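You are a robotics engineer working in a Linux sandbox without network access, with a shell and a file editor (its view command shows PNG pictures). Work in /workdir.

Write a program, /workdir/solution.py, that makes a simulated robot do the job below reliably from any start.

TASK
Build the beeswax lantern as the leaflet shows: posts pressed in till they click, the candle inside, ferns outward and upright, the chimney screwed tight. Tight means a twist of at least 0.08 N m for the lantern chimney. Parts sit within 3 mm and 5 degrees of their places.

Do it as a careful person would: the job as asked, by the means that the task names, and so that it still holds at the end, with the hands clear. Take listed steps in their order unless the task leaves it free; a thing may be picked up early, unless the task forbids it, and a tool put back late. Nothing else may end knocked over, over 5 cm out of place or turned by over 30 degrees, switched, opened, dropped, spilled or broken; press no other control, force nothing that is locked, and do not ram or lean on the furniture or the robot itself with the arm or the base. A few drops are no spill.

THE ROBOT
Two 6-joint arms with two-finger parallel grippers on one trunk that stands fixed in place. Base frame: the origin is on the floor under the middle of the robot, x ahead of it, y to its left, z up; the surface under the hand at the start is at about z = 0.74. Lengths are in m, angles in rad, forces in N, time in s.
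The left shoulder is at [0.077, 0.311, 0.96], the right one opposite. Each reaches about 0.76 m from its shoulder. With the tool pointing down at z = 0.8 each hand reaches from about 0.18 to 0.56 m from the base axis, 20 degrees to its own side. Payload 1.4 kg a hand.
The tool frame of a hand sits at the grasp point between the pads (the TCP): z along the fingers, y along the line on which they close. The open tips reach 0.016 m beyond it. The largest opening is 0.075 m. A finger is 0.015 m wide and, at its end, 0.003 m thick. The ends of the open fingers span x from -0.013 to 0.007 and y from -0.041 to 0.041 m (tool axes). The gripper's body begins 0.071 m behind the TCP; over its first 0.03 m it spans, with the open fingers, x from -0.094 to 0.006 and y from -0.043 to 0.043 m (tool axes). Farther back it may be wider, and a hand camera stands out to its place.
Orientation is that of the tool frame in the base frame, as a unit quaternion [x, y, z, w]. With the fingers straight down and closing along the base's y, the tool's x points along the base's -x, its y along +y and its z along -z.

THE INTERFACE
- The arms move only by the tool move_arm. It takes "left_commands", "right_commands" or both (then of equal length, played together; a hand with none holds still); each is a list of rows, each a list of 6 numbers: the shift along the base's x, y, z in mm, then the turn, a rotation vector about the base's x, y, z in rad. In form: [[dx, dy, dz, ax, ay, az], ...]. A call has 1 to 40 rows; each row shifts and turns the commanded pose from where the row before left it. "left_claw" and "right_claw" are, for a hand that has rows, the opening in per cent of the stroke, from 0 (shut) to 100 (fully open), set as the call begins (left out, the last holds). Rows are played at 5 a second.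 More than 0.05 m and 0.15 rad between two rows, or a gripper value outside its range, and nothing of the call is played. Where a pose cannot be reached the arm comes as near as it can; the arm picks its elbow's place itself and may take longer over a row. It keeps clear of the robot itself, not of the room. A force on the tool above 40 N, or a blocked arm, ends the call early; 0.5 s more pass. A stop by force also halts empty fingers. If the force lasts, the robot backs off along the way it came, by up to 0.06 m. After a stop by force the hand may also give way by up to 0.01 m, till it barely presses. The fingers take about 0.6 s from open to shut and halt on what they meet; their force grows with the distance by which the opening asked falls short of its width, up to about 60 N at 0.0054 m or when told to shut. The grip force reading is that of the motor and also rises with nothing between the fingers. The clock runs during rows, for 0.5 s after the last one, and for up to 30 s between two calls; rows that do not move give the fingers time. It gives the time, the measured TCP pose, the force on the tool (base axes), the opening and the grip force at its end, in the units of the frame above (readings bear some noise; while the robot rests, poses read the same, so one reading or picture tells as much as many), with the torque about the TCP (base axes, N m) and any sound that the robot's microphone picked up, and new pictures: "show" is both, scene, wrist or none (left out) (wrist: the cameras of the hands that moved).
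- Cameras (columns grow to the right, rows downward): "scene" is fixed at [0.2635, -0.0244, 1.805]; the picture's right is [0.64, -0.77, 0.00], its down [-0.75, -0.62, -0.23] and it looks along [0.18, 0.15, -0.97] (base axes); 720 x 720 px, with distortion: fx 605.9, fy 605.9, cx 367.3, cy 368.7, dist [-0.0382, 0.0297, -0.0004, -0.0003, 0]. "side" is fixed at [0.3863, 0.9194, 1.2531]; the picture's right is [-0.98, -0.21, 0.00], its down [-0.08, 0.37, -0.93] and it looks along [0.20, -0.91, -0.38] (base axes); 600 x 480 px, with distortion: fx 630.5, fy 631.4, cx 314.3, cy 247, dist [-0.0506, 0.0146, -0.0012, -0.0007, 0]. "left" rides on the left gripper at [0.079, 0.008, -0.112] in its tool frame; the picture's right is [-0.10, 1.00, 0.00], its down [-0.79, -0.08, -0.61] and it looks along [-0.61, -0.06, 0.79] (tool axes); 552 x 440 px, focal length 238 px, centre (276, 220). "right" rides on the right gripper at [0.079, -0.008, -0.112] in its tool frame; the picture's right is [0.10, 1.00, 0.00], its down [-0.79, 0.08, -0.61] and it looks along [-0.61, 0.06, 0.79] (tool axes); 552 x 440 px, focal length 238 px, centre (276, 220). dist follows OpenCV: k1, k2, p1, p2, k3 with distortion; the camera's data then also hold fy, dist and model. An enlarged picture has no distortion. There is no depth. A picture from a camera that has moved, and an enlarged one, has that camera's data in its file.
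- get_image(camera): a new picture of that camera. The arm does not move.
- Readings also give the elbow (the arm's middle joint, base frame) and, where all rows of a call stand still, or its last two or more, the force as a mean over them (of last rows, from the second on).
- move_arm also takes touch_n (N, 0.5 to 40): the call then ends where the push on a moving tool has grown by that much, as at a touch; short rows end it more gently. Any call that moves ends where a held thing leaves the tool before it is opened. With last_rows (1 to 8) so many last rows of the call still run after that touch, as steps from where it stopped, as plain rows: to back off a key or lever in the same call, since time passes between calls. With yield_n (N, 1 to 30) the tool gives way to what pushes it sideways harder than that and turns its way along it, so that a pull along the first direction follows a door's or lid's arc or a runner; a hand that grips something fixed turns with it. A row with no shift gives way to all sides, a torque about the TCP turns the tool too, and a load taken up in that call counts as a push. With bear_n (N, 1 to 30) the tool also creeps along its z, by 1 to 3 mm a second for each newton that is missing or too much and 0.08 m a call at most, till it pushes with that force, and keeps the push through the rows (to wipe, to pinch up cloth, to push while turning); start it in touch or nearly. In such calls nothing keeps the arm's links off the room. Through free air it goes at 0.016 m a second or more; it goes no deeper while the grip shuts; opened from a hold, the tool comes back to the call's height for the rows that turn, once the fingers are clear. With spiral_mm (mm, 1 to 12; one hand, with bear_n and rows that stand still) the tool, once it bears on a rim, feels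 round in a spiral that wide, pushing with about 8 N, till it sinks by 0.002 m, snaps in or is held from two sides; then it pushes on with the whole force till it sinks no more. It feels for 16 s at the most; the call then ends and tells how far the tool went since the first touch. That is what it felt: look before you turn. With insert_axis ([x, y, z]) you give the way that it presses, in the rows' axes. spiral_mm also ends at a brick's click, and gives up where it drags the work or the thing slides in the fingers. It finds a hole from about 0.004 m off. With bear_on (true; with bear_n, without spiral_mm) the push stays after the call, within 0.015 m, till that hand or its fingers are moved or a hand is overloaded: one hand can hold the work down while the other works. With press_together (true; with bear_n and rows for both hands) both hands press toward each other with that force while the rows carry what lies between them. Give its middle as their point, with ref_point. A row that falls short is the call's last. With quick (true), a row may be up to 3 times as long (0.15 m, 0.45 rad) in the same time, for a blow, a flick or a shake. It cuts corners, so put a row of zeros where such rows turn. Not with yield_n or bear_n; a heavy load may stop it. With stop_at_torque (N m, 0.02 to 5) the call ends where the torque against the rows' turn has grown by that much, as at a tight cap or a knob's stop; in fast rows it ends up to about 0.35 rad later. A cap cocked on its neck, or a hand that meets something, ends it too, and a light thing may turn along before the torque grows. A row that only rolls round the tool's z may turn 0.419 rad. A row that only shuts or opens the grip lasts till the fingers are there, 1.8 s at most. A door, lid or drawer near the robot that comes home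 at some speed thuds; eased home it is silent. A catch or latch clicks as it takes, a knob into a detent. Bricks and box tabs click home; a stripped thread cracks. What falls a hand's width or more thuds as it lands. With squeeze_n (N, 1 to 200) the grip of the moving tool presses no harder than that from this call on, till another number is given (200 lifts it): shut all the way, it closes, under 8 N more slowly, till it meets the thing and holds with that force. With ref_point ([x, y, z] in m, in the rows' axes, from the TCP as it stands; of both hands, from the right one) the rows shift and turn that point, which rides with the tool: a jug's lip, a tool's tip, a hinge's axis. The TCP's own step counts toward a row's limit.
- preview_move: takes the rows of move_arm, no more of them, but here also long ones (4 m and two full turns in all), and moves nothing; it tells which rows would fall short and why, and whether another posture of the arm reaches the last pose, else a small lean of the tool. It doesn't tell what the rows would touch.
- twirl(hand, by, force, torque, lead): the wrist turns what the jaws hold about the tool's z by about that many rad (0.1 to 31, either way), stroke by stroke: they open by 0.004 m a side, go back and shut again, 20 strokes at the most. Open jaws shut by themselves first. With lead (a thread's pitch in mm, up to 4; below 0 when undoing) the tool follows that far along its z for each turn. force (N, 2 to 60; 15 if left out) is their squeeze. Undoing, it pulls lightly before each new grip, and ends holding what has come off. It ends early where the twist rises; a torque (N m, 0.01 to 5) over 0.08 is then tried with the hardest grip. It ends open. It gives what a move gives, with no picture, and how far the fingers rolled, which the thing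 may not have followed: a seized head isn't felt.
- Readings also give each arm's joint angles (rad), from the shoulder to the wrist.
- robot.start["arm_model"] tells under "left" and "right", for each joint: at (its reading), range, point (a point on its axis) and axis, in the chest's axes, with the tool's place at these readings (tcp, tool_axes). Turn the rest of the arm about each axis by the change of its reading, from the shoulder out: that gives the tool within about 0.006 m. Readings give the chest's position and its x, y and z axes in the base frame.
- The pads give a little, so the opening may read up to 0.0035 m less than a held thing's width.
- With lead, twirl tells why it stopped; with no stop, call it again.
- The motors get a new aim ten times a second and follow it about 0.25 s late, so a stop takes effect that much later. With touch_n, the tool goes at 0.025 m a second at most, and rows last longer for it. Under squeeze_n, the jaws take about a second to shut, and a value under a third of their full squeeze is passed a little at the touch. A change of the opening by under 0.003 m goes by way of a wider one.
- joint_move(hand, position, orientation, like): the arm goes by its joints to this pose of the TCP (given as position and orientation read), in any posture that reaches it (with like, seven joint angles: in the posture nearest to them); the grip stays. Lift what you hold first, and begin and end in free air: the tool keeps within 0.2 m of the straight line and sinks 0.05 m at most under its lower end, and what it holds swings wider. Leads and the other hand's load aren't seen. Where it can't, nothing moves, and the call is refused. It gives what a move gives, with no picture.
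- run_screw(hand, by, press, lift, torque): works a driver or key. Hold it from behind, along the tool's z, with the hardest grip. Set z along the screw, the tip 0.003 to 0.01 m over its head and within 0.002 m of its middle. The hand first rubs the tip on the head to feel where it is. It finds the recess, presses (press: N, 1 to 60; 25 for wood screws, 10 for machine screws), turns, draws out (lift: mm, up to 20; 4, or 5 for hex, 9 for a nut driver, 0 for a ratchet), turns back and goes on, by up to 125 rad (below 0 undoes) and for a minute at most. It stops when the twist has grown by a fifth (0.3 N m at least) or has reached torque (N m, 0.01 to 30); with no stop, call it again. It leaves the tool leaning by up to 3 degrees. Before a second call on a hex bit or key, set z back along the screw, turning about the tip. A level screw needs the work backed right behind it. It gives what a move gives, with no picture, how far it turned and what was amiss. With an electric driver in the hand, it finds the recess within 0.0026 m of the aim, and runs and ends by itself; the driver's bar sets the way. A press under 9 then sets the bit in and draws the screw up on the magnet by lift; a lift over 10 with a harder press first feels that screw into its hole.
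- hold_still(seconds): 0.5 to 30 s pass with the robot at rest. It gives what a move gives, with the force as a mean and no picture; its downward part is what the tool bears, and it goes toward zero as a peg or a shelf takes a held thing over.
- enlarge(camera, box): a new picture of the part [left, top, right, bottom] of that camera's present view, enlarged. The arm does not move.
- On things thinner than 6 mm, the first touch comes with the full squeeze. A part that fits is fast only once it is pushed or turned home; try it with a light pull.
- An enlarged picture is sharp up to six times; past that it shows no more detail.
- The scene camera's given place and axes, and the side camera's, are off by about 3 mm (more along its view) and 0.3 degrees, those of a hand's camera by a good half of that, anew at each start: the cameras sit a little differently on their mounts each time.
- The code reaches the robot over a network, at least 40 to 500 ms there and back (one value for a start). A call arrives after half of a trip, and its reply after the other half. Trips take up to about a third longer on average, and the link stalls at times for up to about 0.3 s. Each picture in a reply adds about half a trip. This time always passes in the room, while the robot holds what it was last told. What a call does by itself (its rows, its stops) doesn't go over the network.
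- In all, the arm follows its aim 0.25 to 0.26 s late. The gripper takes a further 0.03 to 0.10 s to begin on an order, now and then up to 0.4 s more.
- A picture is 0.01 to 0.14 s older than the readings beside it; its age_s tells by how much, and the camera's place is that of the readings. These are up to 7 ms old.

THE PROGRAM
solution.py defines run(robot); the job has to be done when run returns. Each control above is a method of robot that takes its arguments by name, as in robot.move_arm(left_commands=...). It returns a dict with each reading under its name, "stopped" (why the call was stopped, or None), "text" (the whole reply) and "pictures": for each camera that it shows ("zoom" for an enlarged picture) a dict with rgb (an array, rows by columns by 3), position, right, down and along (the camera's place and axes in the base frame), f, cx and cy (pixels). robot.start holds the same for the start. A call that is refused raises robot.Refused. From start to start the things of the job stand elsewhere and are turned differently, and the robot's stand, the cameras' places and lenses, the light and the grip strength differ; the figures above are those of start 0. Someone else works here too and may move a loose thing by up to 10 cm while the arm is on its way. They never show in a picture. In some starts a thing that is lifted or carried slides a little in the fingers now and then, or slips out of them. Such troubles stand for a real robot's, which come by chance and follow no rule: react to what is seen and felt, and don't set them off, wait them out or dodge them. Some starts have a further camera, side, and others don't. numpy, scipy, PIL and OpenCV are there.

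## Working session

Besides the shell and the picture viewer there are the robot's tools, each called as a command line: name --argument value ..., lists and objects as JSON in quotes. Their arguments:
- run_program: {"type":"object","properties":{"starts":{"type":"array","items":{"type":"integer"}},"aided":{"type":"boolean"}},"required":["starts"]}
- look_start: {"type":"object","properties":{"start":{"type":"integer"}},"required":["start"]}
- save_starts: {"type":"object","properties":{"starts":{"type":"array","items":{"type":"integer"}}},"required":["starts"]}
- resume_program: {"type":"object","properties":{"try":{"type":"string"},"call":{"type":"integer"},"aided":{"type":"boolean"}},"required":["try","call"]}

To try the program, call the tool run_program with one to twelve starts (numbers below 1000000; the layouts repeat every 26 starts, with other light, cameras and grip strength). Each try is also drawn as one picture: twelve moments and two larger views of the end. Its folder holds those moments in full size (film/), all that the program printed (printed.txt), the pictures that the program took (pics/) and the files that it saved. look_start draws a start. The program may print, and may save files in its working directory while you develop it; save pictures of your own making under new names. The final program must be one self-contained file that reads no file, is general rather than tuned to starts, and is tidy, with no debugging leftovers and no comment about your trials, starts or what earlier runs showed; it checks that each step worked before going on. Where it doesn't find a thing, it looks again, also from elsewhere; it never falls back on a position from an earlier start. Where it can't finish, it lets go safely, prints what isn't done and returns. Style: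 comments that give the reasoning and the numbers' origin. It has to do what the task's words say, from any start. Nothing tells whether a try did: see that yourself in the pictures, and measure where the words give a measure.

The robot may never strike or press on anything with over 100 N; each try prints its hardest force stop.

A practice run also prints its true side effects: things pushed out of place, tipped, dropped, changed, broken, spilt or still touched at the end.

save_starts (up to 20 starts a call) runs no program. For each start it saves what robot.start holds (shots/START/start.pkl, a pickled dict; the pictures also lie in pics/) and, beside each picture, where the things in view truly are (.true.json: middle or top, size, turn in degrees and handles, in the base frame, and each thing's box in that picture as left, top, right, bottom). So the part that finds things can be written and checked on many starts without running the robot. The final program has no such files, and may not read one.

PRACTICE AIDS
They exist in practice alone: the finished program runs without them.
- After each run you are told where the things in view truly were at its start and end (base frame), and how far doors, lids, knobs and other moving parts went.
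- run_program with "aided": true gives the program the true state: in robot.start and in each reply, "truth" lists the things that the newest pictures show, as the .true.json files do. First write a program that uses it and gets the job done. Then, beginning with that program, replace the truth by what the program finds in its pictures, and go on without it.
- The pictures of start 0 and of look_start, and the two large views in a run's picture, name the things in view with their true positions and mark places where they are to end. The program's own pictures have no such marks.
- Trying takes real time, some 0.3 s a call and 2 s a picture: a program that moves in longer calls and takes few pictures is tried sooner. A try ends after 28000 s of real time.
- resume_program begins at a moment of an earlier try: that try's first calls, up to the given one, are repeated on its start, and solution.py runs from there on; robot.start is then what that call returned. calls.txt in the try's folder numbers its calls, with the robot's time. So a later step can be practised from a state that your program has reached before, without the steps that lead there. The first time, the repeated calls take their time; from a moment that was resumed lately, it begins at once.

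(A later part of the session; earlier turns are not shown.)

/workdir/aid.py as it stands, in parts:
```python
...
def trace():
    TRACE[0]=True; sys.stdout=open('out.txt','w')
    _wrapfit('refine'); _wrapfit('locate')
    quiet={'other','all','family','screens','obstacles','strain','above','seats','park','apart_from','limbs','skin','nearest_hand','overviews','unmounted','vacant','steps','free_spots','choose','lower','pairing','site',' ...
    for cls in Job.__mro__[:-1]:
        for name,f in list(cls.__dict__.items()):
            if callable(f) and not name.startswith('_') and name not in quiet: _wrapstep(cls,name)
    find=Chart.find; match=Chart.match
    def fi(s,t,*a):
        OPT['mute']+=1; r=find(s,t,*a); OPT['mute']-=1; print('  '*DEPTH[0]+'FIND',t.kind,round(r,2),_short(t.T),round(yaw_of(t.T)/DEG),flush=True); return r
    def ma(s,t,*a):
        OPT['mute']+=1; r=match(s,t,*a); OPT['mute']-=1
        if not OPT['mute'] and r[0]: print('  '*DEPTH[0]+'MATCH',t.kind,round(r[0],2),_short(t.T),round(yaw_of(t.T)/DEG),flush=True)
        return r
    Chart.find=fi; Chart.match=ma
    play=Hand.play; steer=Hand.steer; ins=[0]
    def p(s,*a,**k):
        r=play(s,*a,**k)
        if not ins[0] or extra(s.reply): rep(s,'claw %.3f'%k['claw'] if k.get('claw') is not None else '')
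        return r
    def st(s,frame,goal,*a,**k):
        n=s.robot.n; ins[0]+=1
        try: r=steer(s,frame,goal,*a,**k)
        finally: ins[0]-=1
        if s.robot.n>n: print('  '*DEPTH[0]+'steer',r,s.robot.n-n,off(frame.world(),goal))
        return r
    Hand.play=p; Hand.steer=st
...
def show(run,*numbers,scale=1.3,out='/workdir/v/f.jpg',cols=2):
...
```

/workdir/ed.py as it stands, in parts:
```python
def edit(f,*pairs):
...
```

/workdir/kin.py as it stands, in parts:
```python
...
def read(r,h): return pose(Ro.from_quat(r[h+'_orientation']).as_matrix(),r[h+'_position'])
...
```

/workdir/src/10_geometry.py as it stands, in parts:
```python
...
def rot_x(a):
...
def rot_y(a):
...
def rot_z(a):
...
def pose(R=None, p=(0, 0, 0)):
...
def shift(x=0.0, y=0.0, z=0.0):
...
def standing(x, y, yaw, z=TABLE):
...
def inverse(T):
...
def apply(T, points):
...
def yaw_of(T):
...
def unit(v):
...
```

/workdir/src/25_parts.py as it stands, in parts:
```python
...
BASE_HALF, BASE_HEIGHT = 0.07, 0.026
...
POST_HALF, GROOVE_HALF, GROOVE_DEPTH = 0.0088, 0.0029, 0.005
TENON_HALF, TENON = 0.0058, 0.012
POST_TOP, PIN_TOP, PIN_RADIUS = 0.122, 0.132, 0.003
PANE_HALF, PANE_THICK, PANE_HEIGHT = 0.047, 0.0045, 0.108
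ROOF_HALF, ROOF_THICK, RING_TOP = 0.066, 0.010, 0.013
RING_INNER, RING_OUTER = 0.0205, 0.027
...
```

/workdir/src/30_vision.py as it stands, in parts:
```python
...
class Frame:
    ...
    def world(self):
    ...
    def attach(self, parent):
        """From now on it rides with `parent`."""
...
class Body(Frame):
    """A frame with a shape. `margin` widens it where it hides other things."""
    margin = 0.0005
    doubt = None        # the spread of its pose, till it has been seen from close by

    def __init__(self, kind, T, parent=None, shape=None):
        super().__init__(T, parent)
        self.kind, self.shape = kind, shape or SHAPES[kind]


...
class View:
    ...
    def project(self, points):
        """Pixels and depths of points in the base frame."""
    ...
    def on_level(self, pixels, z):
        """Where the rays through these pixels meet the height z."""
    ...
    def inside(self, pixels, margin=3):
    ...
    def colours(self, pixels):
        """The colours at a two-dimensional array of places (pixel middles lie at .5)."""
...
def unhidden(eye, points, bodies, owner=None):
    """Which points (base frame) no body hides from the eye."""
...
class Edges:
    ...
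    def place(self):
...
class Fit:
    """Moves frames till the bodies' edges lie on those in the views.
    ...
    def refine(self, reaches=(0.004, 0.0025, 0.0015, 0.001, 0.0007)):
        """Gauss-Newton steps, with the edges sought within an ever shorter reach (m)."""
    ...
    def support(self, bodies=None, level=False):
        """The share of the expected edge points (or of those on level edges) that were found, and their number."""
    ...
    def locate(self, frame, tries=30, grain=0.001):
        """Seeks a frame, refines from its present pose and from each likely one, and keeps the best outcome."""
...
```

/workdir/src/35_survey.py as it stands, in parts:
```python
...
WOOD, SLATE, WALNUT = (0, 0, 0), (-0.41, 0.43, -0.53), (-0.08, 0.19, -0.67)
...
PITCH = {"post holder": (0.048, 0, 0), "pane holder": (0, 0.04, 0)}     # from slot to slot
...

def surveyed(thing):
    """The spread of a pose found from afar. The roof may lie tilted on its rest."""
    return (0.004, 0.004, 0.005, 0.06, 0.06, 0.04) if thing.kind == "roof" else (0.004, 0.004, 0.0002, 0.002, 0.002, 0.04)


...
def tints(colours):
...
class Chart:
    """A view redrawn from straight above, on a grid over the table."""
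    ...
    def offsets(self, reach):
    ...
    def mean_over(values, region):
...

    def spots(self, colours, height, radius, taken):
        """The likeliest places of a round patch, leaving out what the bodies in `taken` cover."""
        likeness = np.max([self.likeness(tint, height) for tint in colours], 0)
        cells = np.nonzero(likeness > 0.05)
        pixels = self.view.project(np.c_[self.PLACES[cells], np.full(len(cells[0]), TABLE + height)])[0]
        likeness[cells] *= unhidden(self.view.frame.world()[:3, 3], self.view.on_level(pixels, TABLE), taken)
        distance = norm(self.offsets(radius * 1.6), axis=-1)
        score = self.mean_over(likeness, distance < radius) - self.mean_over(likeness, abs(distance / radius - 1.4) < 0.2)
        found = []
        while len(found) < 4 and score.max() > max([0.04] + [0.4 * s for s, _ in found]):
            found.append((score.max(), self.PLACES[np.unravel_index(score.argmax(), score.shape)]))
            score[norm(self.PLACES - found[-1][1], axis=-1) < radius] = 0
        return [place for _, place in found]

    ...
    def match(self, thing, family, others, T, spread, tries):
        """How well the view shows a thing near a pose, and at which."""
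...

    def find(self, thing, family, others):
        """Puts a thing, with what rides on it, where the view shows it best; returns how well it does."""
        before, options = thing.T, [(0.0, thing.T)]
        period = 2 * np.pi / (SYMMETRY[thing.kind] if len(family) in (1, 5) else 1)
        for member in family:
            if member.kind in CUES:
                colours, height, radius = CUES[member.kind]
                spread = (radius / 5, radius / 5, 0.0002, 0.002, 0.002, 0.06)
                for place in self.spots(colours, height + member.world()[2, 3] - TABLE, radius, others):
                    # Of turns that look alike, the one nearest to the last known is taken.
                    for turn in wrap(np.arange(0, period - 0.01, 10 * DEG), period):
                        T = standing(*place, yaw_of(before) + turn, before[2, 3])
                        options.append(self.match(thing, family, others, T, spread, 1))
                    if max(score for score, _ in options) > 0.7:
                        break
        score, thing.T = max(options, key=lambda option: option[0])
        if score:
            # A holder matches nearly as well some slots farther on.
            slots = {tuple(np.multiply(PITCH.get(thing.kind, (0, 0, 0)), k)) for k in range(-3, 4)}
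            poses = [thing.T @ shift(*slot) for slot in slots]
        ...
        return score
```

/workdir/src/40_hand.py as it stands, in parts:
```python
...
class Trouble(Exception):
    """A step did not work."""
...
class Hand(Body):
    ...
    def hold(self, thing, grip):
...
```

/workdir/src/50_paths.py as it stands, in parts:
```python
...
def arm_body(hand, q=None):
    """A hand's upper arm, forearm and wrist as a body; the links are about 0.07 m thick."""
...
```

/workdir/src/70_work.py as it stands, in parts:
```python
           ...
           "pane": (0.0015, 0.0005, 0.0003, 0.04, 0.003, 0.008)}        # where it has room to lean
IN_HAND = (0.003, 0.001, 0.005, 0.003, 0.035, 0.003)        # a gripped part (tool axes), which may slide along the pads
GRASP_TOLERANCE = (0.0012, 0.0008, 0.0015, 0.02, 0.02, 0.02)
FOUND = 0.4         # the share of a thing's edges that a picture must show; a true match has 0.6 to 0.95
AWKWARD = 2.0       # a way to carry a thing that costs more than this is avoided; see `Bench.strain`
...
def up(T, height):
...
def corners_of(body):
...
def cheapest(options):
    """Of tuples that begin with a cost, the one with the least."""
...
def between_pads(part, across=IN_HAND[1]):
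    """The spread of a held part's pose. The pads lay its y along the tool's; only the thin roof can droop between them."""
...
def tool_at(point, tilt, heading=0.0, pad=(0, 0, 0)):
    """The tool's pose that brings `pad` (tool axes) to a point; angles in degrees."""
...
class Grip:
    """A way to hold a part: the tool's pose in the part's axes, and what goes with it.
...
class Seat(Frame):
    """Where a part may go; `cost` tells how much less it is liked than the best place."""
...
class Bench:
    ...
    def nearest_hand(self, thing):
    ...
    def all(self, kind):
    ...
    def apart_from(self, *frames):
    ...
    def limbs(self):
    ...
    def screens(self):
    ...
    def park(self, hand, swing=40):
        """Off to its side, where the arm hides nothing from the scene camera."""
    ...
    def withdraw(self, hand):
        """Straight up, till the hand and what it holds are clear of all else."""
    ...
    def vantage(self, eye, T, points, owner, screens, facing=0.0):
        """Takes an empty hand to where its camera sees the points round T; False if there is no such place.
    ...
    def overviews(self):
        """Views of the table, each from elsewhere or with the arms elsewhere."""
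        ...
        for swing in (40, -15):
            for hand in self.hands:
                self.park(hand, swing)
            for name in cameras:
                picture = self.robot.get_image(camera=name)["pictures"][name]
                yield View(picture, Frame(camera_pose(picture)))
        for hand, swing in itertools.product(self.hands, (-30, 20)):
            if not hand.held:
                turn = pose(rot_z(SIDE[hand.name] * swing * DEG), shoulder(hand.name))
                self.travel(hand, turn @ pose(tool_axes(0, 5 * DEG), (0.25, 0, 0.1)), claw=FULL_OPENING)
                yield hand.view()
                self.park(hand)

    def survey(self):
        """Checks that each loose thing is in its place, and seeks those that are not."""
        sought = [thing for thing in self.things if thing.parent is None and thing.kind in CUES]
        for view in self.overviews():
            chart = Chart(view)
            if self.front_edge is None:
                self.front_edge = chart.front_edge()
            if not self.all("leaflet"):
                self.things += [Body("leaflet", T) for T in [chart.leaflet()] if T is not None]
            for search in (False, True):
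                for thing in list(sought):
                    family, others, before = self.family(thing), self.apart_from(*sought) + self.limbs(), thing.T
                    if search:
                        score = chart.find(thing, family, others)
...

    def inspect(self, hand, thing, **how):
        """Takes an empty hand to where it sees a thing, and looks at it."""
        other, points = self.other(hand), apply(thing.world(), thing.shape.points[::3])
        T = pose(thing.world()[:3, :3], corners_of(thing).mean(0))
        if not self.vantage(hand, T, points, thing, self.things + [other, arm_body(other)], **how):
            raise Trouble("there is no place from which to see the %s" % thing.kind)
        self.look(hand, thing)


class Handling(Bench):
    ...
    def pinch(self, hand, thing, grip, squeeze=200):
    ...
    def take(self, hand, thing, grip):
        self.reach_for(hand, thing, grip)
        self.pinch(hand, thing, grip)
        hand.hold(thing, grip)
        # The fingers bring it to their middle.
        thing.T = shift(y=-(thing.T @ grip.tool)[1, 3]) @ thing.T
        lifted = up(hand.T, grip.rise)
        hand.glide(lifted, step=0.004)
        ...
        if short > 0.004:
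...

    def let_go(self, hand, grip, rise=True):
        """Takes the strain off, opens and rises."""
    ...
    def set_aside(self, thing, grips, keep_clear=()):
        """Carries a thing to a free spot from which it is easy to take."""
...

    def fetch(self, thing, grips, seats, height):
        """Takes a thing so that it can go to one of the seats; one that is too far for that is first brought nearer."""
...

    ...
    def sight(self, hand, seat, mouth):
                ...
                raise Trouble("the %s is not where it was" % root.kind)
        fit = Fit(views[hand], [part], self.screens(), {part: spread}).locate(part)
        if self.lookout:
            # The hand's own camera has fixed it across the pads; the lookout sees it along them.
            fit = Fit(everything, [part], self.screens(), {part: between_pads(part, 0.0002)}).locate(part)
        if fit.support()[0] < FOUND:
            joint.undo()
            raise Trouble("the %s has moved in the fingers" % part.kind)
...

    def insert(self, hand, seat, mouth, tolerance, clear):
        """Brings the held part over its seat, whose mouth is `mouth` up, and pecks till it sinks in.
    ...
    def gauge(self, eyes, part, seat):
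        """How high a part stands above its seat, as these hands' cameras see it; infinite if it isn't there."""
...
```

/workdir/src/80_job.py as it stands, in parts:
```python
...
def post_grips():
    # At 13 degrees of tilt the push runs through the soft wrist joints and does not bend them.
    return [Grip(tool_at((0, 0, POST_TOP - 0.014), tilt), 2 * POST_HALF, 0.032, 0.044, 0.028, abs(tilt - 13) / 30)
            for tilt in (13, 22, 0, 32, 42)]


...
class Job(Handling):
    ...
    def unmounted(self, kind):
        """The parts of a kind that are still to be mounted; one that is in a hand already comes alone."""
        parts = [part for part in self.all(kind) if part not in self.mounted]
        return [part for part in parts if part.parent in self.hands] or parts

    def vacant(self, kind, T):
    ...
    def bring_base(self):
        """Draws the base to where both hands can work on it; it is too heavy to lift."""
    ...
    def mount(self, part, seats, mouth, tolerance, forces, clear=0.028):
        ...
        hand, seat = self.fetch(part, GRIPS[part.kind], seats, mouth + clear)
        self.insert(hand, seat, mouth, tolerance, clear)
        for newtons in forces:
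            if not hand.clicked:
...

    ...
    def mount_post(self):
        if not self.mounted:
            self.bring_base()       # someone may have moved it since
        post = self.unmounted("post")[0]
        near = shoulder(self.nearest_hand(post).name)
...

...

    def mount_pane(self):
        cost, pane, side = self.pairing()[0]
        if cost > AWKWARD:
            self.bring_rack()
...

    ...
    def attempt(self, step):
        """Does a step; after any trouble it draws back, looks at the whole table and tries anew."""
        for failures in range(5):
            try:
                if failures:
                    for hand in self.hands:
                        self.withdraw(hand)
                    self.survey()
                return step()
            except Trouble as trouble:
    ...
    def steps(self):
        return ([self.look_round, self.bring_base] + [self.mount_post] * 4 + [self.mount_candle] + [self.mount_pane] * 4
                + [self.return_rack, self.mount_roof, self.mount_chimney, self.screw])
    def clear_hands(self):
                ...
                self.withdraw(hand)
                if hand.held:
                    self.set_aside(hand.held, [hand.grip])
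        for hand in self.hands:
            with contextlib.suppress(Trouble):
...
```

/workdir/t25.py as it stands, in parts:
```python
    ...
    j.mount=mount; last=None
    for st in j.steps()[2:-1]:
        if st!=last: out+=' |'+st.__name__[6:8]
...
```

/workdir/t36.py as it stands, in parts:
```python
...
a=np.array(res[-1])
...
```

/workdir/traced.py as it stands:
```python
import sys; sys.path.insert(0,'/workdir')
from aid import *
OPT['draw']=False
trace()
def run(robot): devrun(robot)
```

```bash
cd /workdir; python3 - <<'E'
s=open('t36.py').read()
s+='''
print()
for lo,hi in ((.25,.4),(.4,.5),(.5,.7),(.7,1.01)):
    b=a[(a[:,1]>=lo)&(a[:,1]<hi)&(a[:,2]>.45)&(a[:,3]>300)]; print(lo,len(b),np.sort(b[:,0])[:8].round(3), b[b[:,0].argsort()[:2]].round(2).tolist())
    b=a[(a[:,1]>=lo)&(a[:,1]<hi)&(a[:,2]>.45)]; print(lo,len(b),np.sort(b[:,0])[:8].round(3), b[b[:,0].argsort()[:2]].round(2).tolist())
'''
open('t36.py','w').write(s)
E
python3 t36.py | tail -8; python3 -c "
from aid import *
show('034_start209',84)"
```

```text
0.25 34 [0.039 0.039 0.059 0.078 0.088 0.092 0.092 0.102] [[0.04, 0.27, 0.82, 729.8, 211.0, 221.0], [0.04, 0.27, 0.82, 732.3, 216.0, 221.0]]
0.25 64 [0. 0. 0. 0. 0. 0. 0. 0.] [[0.0, 0.33, 0.61, 238.0, 84.0, 209.0], [0.0, 0.39, 0.59, 238.0, 99.0, 209.0]]
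0.4 44 [0.052 0.087 0.087 0.089 0.126 0.126 0.131 0.131] [[0.05, 0.41, 0.47, 345.6, 164.0, 219.0], [0.09, 0.42, 0.88, 561.4, 163.0, 228.0]]
0.4 79 [0.    0.    0.    0.    0.    0.    0.023 0.032] [[0.0, 0.49, 0.55, 238.0, 84.0, 209.0], [0.0, 0.42, 0.59, 238.0, 93.0, 209.0]]
0.5 17 [0.098 0.108 0.114 0.119 0.134 0.146 0.158 0.159] [[0.1, 0.59, 0.5, 583.9, 138.0, 209.0], [0.11, 0.57, 0.52, 334.3, 169.0, 219.0]]
0.5 58 [0.    0.    0.    0.    0.    0.    0.002 0.007] [[0.0, 0.53, 0.77, 238.0, 144.0, 208.0], [0.0, 0.54, 0.77, 238.0, 141.0, 208.0]]
0.7 26 [0.155 0.156 0.156 0.199 0.214 0.215 0.217 0.22 ] [[0.16, 0.88, 0.57, 540.6, 164.0, 219.0], [0.16, 0.75, 0.51, 899.8, 88.0, 228.0]]
0.7 181 [0. 0. 0. 0. 0. 0. 0. 0.] [[0.0, 0.97, 0.53, 238.0, 114.0, 214.0], [0.0, 0.97, 0.53, 238.0, 117.0, 214.0]]
```

View /workdir/v/f.jpg

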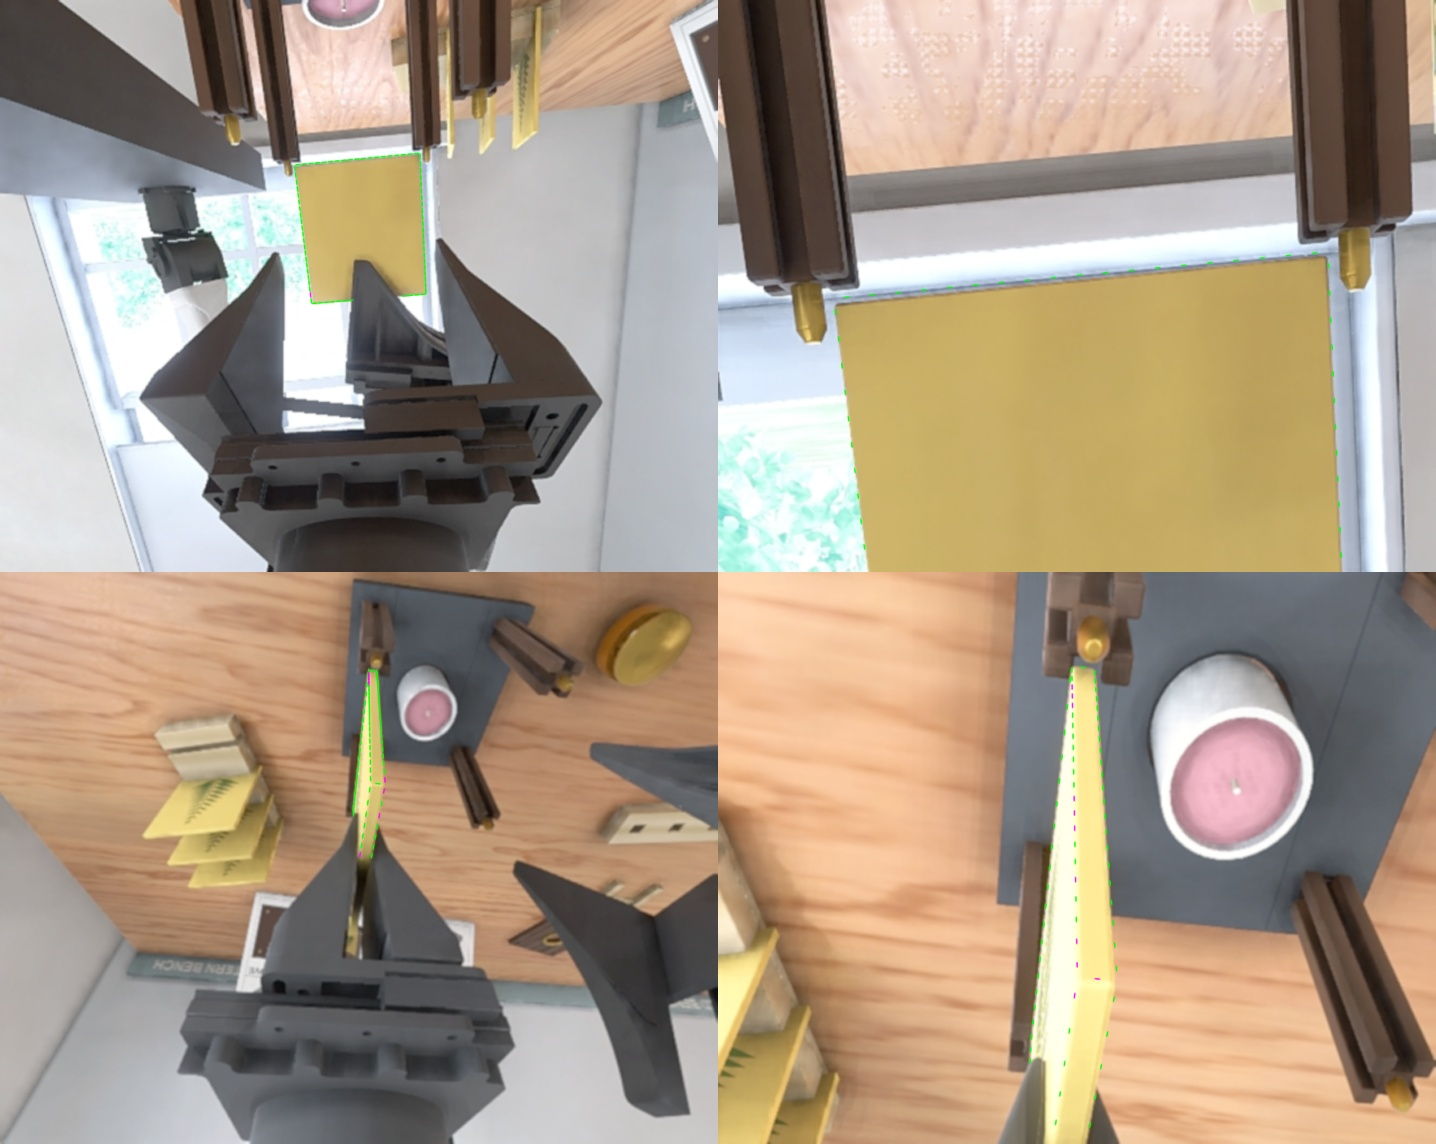

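```bash
cd /workdir; python3 - <<'E'
from ed import edit
edit('src/80_job.py',
('''        for hand in self.hands:
            self.inspect(hand, self.base)
            self.park(hand)

''','''        for hand in self.hands:
            self.inspect(hand, self.base)
            self.park(hand)

    def find_ferns(self):
        """Turns each pane's axes so that its -y points out of the fern's face; the other face is plain."""
        panes = self.all("pane")
        hand = self.nearest_hand(panes[0])
        self.inspect(hand, panes[0], facing=0.6)
        for pane in panes:
            view, T = hand.view(corners_of(pane)), pane.world()
            lens = hand.camera.world()[:3, 3]
            slant = unit(lens - T[:3, 3]) @ T[:3, 1]
            face = apply(T, list(itertools.product(np.linspace(-0.025, 0.025, 25), [np.sign(slant) * PANE_THICK / 2],
                                                   np.linspace(0.02, 0.095, 30))))
            pixels = view.project(face)[0]
            seen = view.inside(pixels) & unhidden(lens, face, self.screens(), pane)
            if seen.mean() > 0.3 and abs(slant) > 0.3:
                # The green leaves cover 4 per cent or more of such a patch.
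                red = tints(view.colours(pixels[None]))[0, seen, 0]
                green = (red < np.percentile(red, 80) - 0.15).mean()
                if green > 0.04 if slant > 0 else green < 0.004:
                    pane.T = pane.T @ pose(rot_z(np.pi))

'''),
('''[self.look_round, self.bring_base]''','''[self.look_round, self.find_ferns, self.bring_base]'''),
('''        for failures in range(5):
            try:
                if failures:
                    for hand in self.hands:
                        self.withdraw(hand)
                    self.survey()
''','''        for failures in range(6):
            try:
                if failures:
                    for hand in self.hands:
                        self.withdraw(hand)
                    self.survey()
                for hand in self.hands:
                    if hand.held and failures == 2:
                        self.put_down(hand)     # a new grip may do better
'''),
('''                if hand.held:
                    self.set_aside(hand.held, [hand.grip])
''','''                if hand.held:
                    self.put_down(hand)
'''))
edit('src/70_work.py',
('''        self.pinch(hand, thing, grip)
        hand.hold(thing, grip)
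        # The fingers bring''','''        self.pinch(hand, thing, grip)
        if thing.parent:
            thing.slot = Seat(thing.T, thing.parent)
        hand.hold(thing, grip)
        # The fingers bring'''),
('''    def fetch(self, thing, grips, seats, height):''','''    def put_down(self, hand):
        """Returns what a hand holds to the slot that it came from, or sets it aside."""
        part = hand.held
        if part.slot is None:
            return self.set_aside(part, [hand.grip])
        self.insert(hand, part.slot, SLOT_DEPTH[part.kind], (0.0008, 0.0006, 0.0015, 0.02, 0.02, 0.015), 0.028)
        self.let_go(hand, hand.grip)
        part.T, part.parent = part.slot.T, part.slot.parent

    def fetch(self, thing, grips, seats, height):'''),
('''        fit = Fit(views[hand], [part], self.screens(), {part: spread}).locate(part)
        if self.lookout:
            # The hand's own camera has fixed it across the pads; the lookout sees it along them.
            fit = Fit(everything, [part], self.screens(), {part: between_pads(part, 0.0002)}).locate(part)
        if fit.support()[0] < FOUND:
''','''        for tries, wider in ((30, 1), (90, 9)):
            fit = Fit(views[hand], [part], self.screens(), {part: spread * wider}).locate(part, tries)
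            if self.lookout:
                # The hand's own camera has fixed it across the pads; the lookout sees it along them.
                fit = Fit(everything, [part], self.screens(), {part: between_pads(part, 0.0002) * wider}).locate(part, tries)
            if fit.support()[0] > FOUND + 0.1:
                break
        if fit.support()[0] < FOUND:
'''),
('''IN_HAND = (''','''SLOT_DEPTH = {"post": 0.012, "pane": 0.02}
IN_HAND = ('''))
edit('src/30_vision.py',('''    doubt = None        # the spread of its pose, till it has been seen from close by
''','''    doubt = None        # the spread of its pose, till it has been seen from close by
    slot = None         # its place in a holder, once it has been taken from there
'''))
edit('aid.py',("    find=Chart.find;","""    ff=Job.find_ferns
    def f2(s):
        ff(s); print('FERNS',[round(yaw_of(p.T)/DEG) for p in s.all('pane')],flush=True)
    f2.__name__='find_ferns'; Job.find_ferns=f2
    find=Chart.find;"""))
edit('t25.py',("j.steps()[2:-1]","j.steps()[3:-1]"))
E
OMP_NUM_THREADS=1 python3 t25.py 1; ./build.sh v/built.py; python3 -m pyflakes v/built.py 2>/dev/null | head
```

```text
 1 site 0.30 -0.05 ['chimney']| aside 0.3r10 drag 0.3l0/0.3l0/0.4l0 |po 0.3l22 0.0l13 0.0l13 0.0l13 |ca 0.6r26 |pa 0.2r10 0.3r10 0.4r20 0.4r20 |_r |ro 0.9l45 |ch 0.2l10 19s
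  2266  13469 110577 v/built.py
```

```bash
cd /workdir; python3 - <<'E'
from ed import edit
edit('src/35_survey.py',
('''    def spots(self, colours, height, radius, taken):
        """The likeliest places of a round patch, leaving out what the bodies in `taken` cover."""
        likeness = np.max([self.likeness(tint, height) for tint in colours], 0)
        cells = np.nonzero(likeness > 0.05)
        pixels = self.view.project(np.c_[self.PLACES[cells], np.full(len(cells[0]), TABLE + height)])[0]
        likeness[cells] *= unhidden(self.view.frame.world()[:3, 3], self.view.on_level(pixels, TABLE), taken)
        distance = norm(self.offsets(radius * 1.6), axis=-1)
''','''    def patches(self, colours, height, taken):
        """The likeness to any of the tints, leaving out what the bodies in `taken` cover."""
        likeness = np.max([self.likeness(tint, height) for tint in colours], 0)
        cells = np.nonzero(likeness > 0.05)
        pixels = self.view.project(np.c_[self.PLACES[cells], np.full(len(cells[0]), TABLE + height)])[0]
        likeness[cells] *= unhidden(self.view.frame.world()[:3, 3], self.view.on_level(pixels, TABLE), taken)
        return likeness

    def spots(self, colours, height, radius, taken):
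        """The likeliest places of a round patch."""
        likeness, distance = self.patches(colours, height, taken), norm(self.offsets(radius * 1.6), axis=-1)
'''),
('''    def find(self, thing, family, others):''','''    def find_fallen(self, post, others):
        """Lays a post along the dark bar, on the table or on the base, that it matches best; returns how well it does."""
        base, = [thing for thing in others if thing.kind == "base"]
        dark = self.patches([WALNUT], 2 * POST_HALF, [thing for thing in others if thing is not base])
        bars = []
        for yaw in np.arange(0, 180, 6) * DEG:
            along, across = abs(np.moveaxis(self.offsets(0.06) @ rot_z(yaw)[:2, :2], -1, 0))
            bar, beside = (along < 0.055) & (across < POST_HALF), (along < 0.055) & (abs(across - 0.018) < 0.005)
            score = self.mean_over(dark, bar) - self.mean_over(dark, beside)
            bars.append((score.max(), *self.PLACES[np.unravel_index(score.argmax(), score.shape)], yaw))
        options = []
        for _, x, y, yaw in sorted(bars, reverse=True)[:6]:
            on_base = abs(apply(inverse(base.T), (x, y, 0))[:2]).max() < BASE_HALF
            T = standing(x, y, yaw, TABLE + POST_HALF + BASE_HEIGHT * on_base) @ pose(rot_y(np.pi / 2)) @ shift(z=-POST_MIDDLE)
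            options.append(self.match(post, [post], others, T, FALLEN, 12))
        score, post.T = max(options, key=lambda option: option[0])
        return score

    def find(self, thing, family, others):'''),
('''

def surveyed(thing):''','''FALLEN = (0.004, 0.005, 0.005, 0.06, 0.06, 0.01)        # the spread of a lying post's pose; one end may rest on something


def surveyed(thing):'''))
edit('src/25_parts.py',('''POST_TOP, PIN_TOP, PIN_RADIUS = 0.122, 0.132, 0.003
''','''POST_TOP, PIN_TOP, PIN_RADIUS = 0.122, 0.132, 0.003
POST_MIDDLE = (TENON + POST_TOP) / 2
'''))
edit('src/30_vision.py',('''    slot = None         # its place in a holder, once it has been taken from there
''','''    slot = seat = None  # the place in a holder that it was taken from, and the one that it is to go to
'''))
edit('src/70_work.py',('''        if thing.parent:
            thing.slot''','''        if thing.parent and thing.parent.kind in PITCH:
            thing.slot'''))
edit('src/80_job.py',
('''    return [Grip(tool_at((0, 0, POST_TOP - 0.014), tilt), 2 * POST_HALF, 0.032, 0.044, 0.028, abs(tilt - 13) / 30)
            for tilt in (13, 22, 0, 32, 42)]
''','''    upright = [Grip(tool_at((0, 0, POST_TOP - 0.014), tilt), 2 * POST_HALF, 0.032, 0.044, 0.028, abs(tilt - 13) / 30)
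               for tilt in (13, 22, 0, 32, 42)]
    # One that has fallen over is taken with the fingertips, aslant, so that the hand can stand it up.
    lying = [Grip(tool_at((0, 0, POST_TOP - 0.016), tilt, pad=(-0.003, 0, 0.012)), 2 * POST_HALF, 0.032, 0.034, 0.03, AWKWARD + abs(tilt) / 50)
             for tilt in (-30, -40, -50, 56, 64)]
    return upright + lying
'''),
('''        """The parts of a kind that are still to be mounted; one that is in a hand already comes alone."""
        parts = [part for part in self.all(kind) if part not in self.mounted]
        return [part for part in parts if part.parent in self.hands] or parts
''','''        """The parts of a kind that are still to be mounted; one that has left its holder comes alone."""
        parts = [part for part in self.all(kind) if part not in self.mounted]
        return [part for part in parts if part.parent not in self.all(kind + " holder")] or parts

    def find_stray(self, kind):
        """Seeks a post or pane that has left the fingers: fallen over, back in its slot, or in its seat."""
        part = self.unmounted(kind)[0]
        if part.parent:
            return
        # One that has fallen comes first, so that no hand runs into it.
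        for view in self.overviews() if kind == "post" else ():
            if Chart(view).find_fallen(part, self.apart_from(part) + self.limbs()) > FOUND + 0.1:
                return self.tell_ends(part)
        for seat in filter(None, (part.seat, part.slot)):
            part.T, part.parent = seat.T, seat.parent
            hand = self.nearest_hand(part)
            self.park(self.other(hand))
            if self.face(hand, part, facing=0.6) and self.gauge([hand], part, seat) < 0.006:
                return
        part.attach(None)
        raise Trouble("a %s has fallen where the hands can't take it up" % kind)

    def tell_ends(self, post):
        """Looks at a lying post from close by, and puts its pin at the end where the edges match better."""
        hand, post.doubt = self.nearest_hand(post), FALLEN
        self.inspect(hand, post, facing=0.6)
        views, options = [hand.view(), hand.view(corners_of(post))], []
        for post.T in (post.T, post.T @ pose(rot_x(np.pi), (0, 0, 2 * POST_MIDDLE))):
            options.append((-Fit(views, [post], self.screens(), {post: FALLEN}).refine().support()[0], post.T))
        post.T, post.doubt = cheapest(options)[1], FALLEN
'''),
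('''        self.insert(hand, seat, mouth, tolerance, clear)
''','''        part.seat = seat
        self.insert(hand, seat, mouth, tolerance, clear)
'''),
('''        if not self.mounted:
            self.bring_base()       # someone may have moved it since
''','''        self.find_stray("post")
        if not self.mounted:
            self.bring_base()       # someone may have moved it since
'''),
('''    def mount_pane(self):
''','''    def mount_pane(self):
        self.find_stray("pane")
'''))
edit('src/70_work.py',
('''    def inspect(self, hand, thing, **how):
        """Takes an empty hand to where it sees a thing, and looks at it."""
        other, points = self.other(hand), apply(thing.world(), thing.shape.points[::3])
        T = pose(thing.world()[:3, :3], corners_of(thing).mean(0))
        if not self.vantage(hand, T, points, thing, self.things + [other, arm_body(other)], **how):
            raise''','''    def face(self, hand, thing, facing=0.0):
        """Takes an empty hand to where it sees a thing; False if there is no such place."""
        other, points = self.other(hand), apply(thing.world(), thing.shape.points[::3])
        T = pose(thing.world()[:3, :3], corners_of(thing).mean(0))
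        return self.vantage(hand, T, points, thing, self.things + [other, arm_body(other)], facing)

    def inspect(self, hand, thing, facing=0.0):
        if not self.face(hand, thing, facing):
            raise'''))
E
python3 - <<'E'
from aid import *
import glob
f=sorted(glob.glob('runs/034_start227/film/*'))
print(f[-4:])
E
ls runs/034_start227/pics | tail -3
```

```text
['runs/034_start227/film/08_245s.png', 'runs/034_start227/film/09_298s.png', 'runs/034_start227/film/10_343s.png', 'runs/034_start227/film/11_403s.png']
113_scene.png
123_scene.json
123_scene.png
```

```bash
cd /workdir; ls; wc -l src/*.py; df -h . | tail -1
```

```text
__pycache__
aid.py
build.sh
dev.py
dims.py
ed.py
exp.py
jl.py
k0.py
kin.py
lib.py
old
peek.sh
pics
runs
s2.py
seg.sh
shots
solution.py
src
start0
sumry.py
sumry.txt
t1.py
t10.py
t11.py
t12.py
t13.py
t14.py
t15.py
t16.py
t17.py
t18.py
t19.py
t2.py
t20.py
t21.py
t22.py
t23.py
t24.py
t25.py
t26.py
t27.py
t28.py
t29.py
t3.py
t30.py
t31.py
t32.py
t33.py
t34.py
t35.py
t36.py
t4.py
t5.py
t6.py
t7.py
t8.py
t9.py
traced.py
v
    13 src/00_head.py
   178 src/10_geometry.py
   127 src/20_shapes.py
   180 src/25_parts.py
   326 src/30_vision.py
   150 src/35_survey.py
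   256 src/40_hand.py
   122 src/50_paths.py
   588 src/70_work.py
   387 src/80_job.py
  2327 total
/dev/vda        252G   13G   69G  16% /
```

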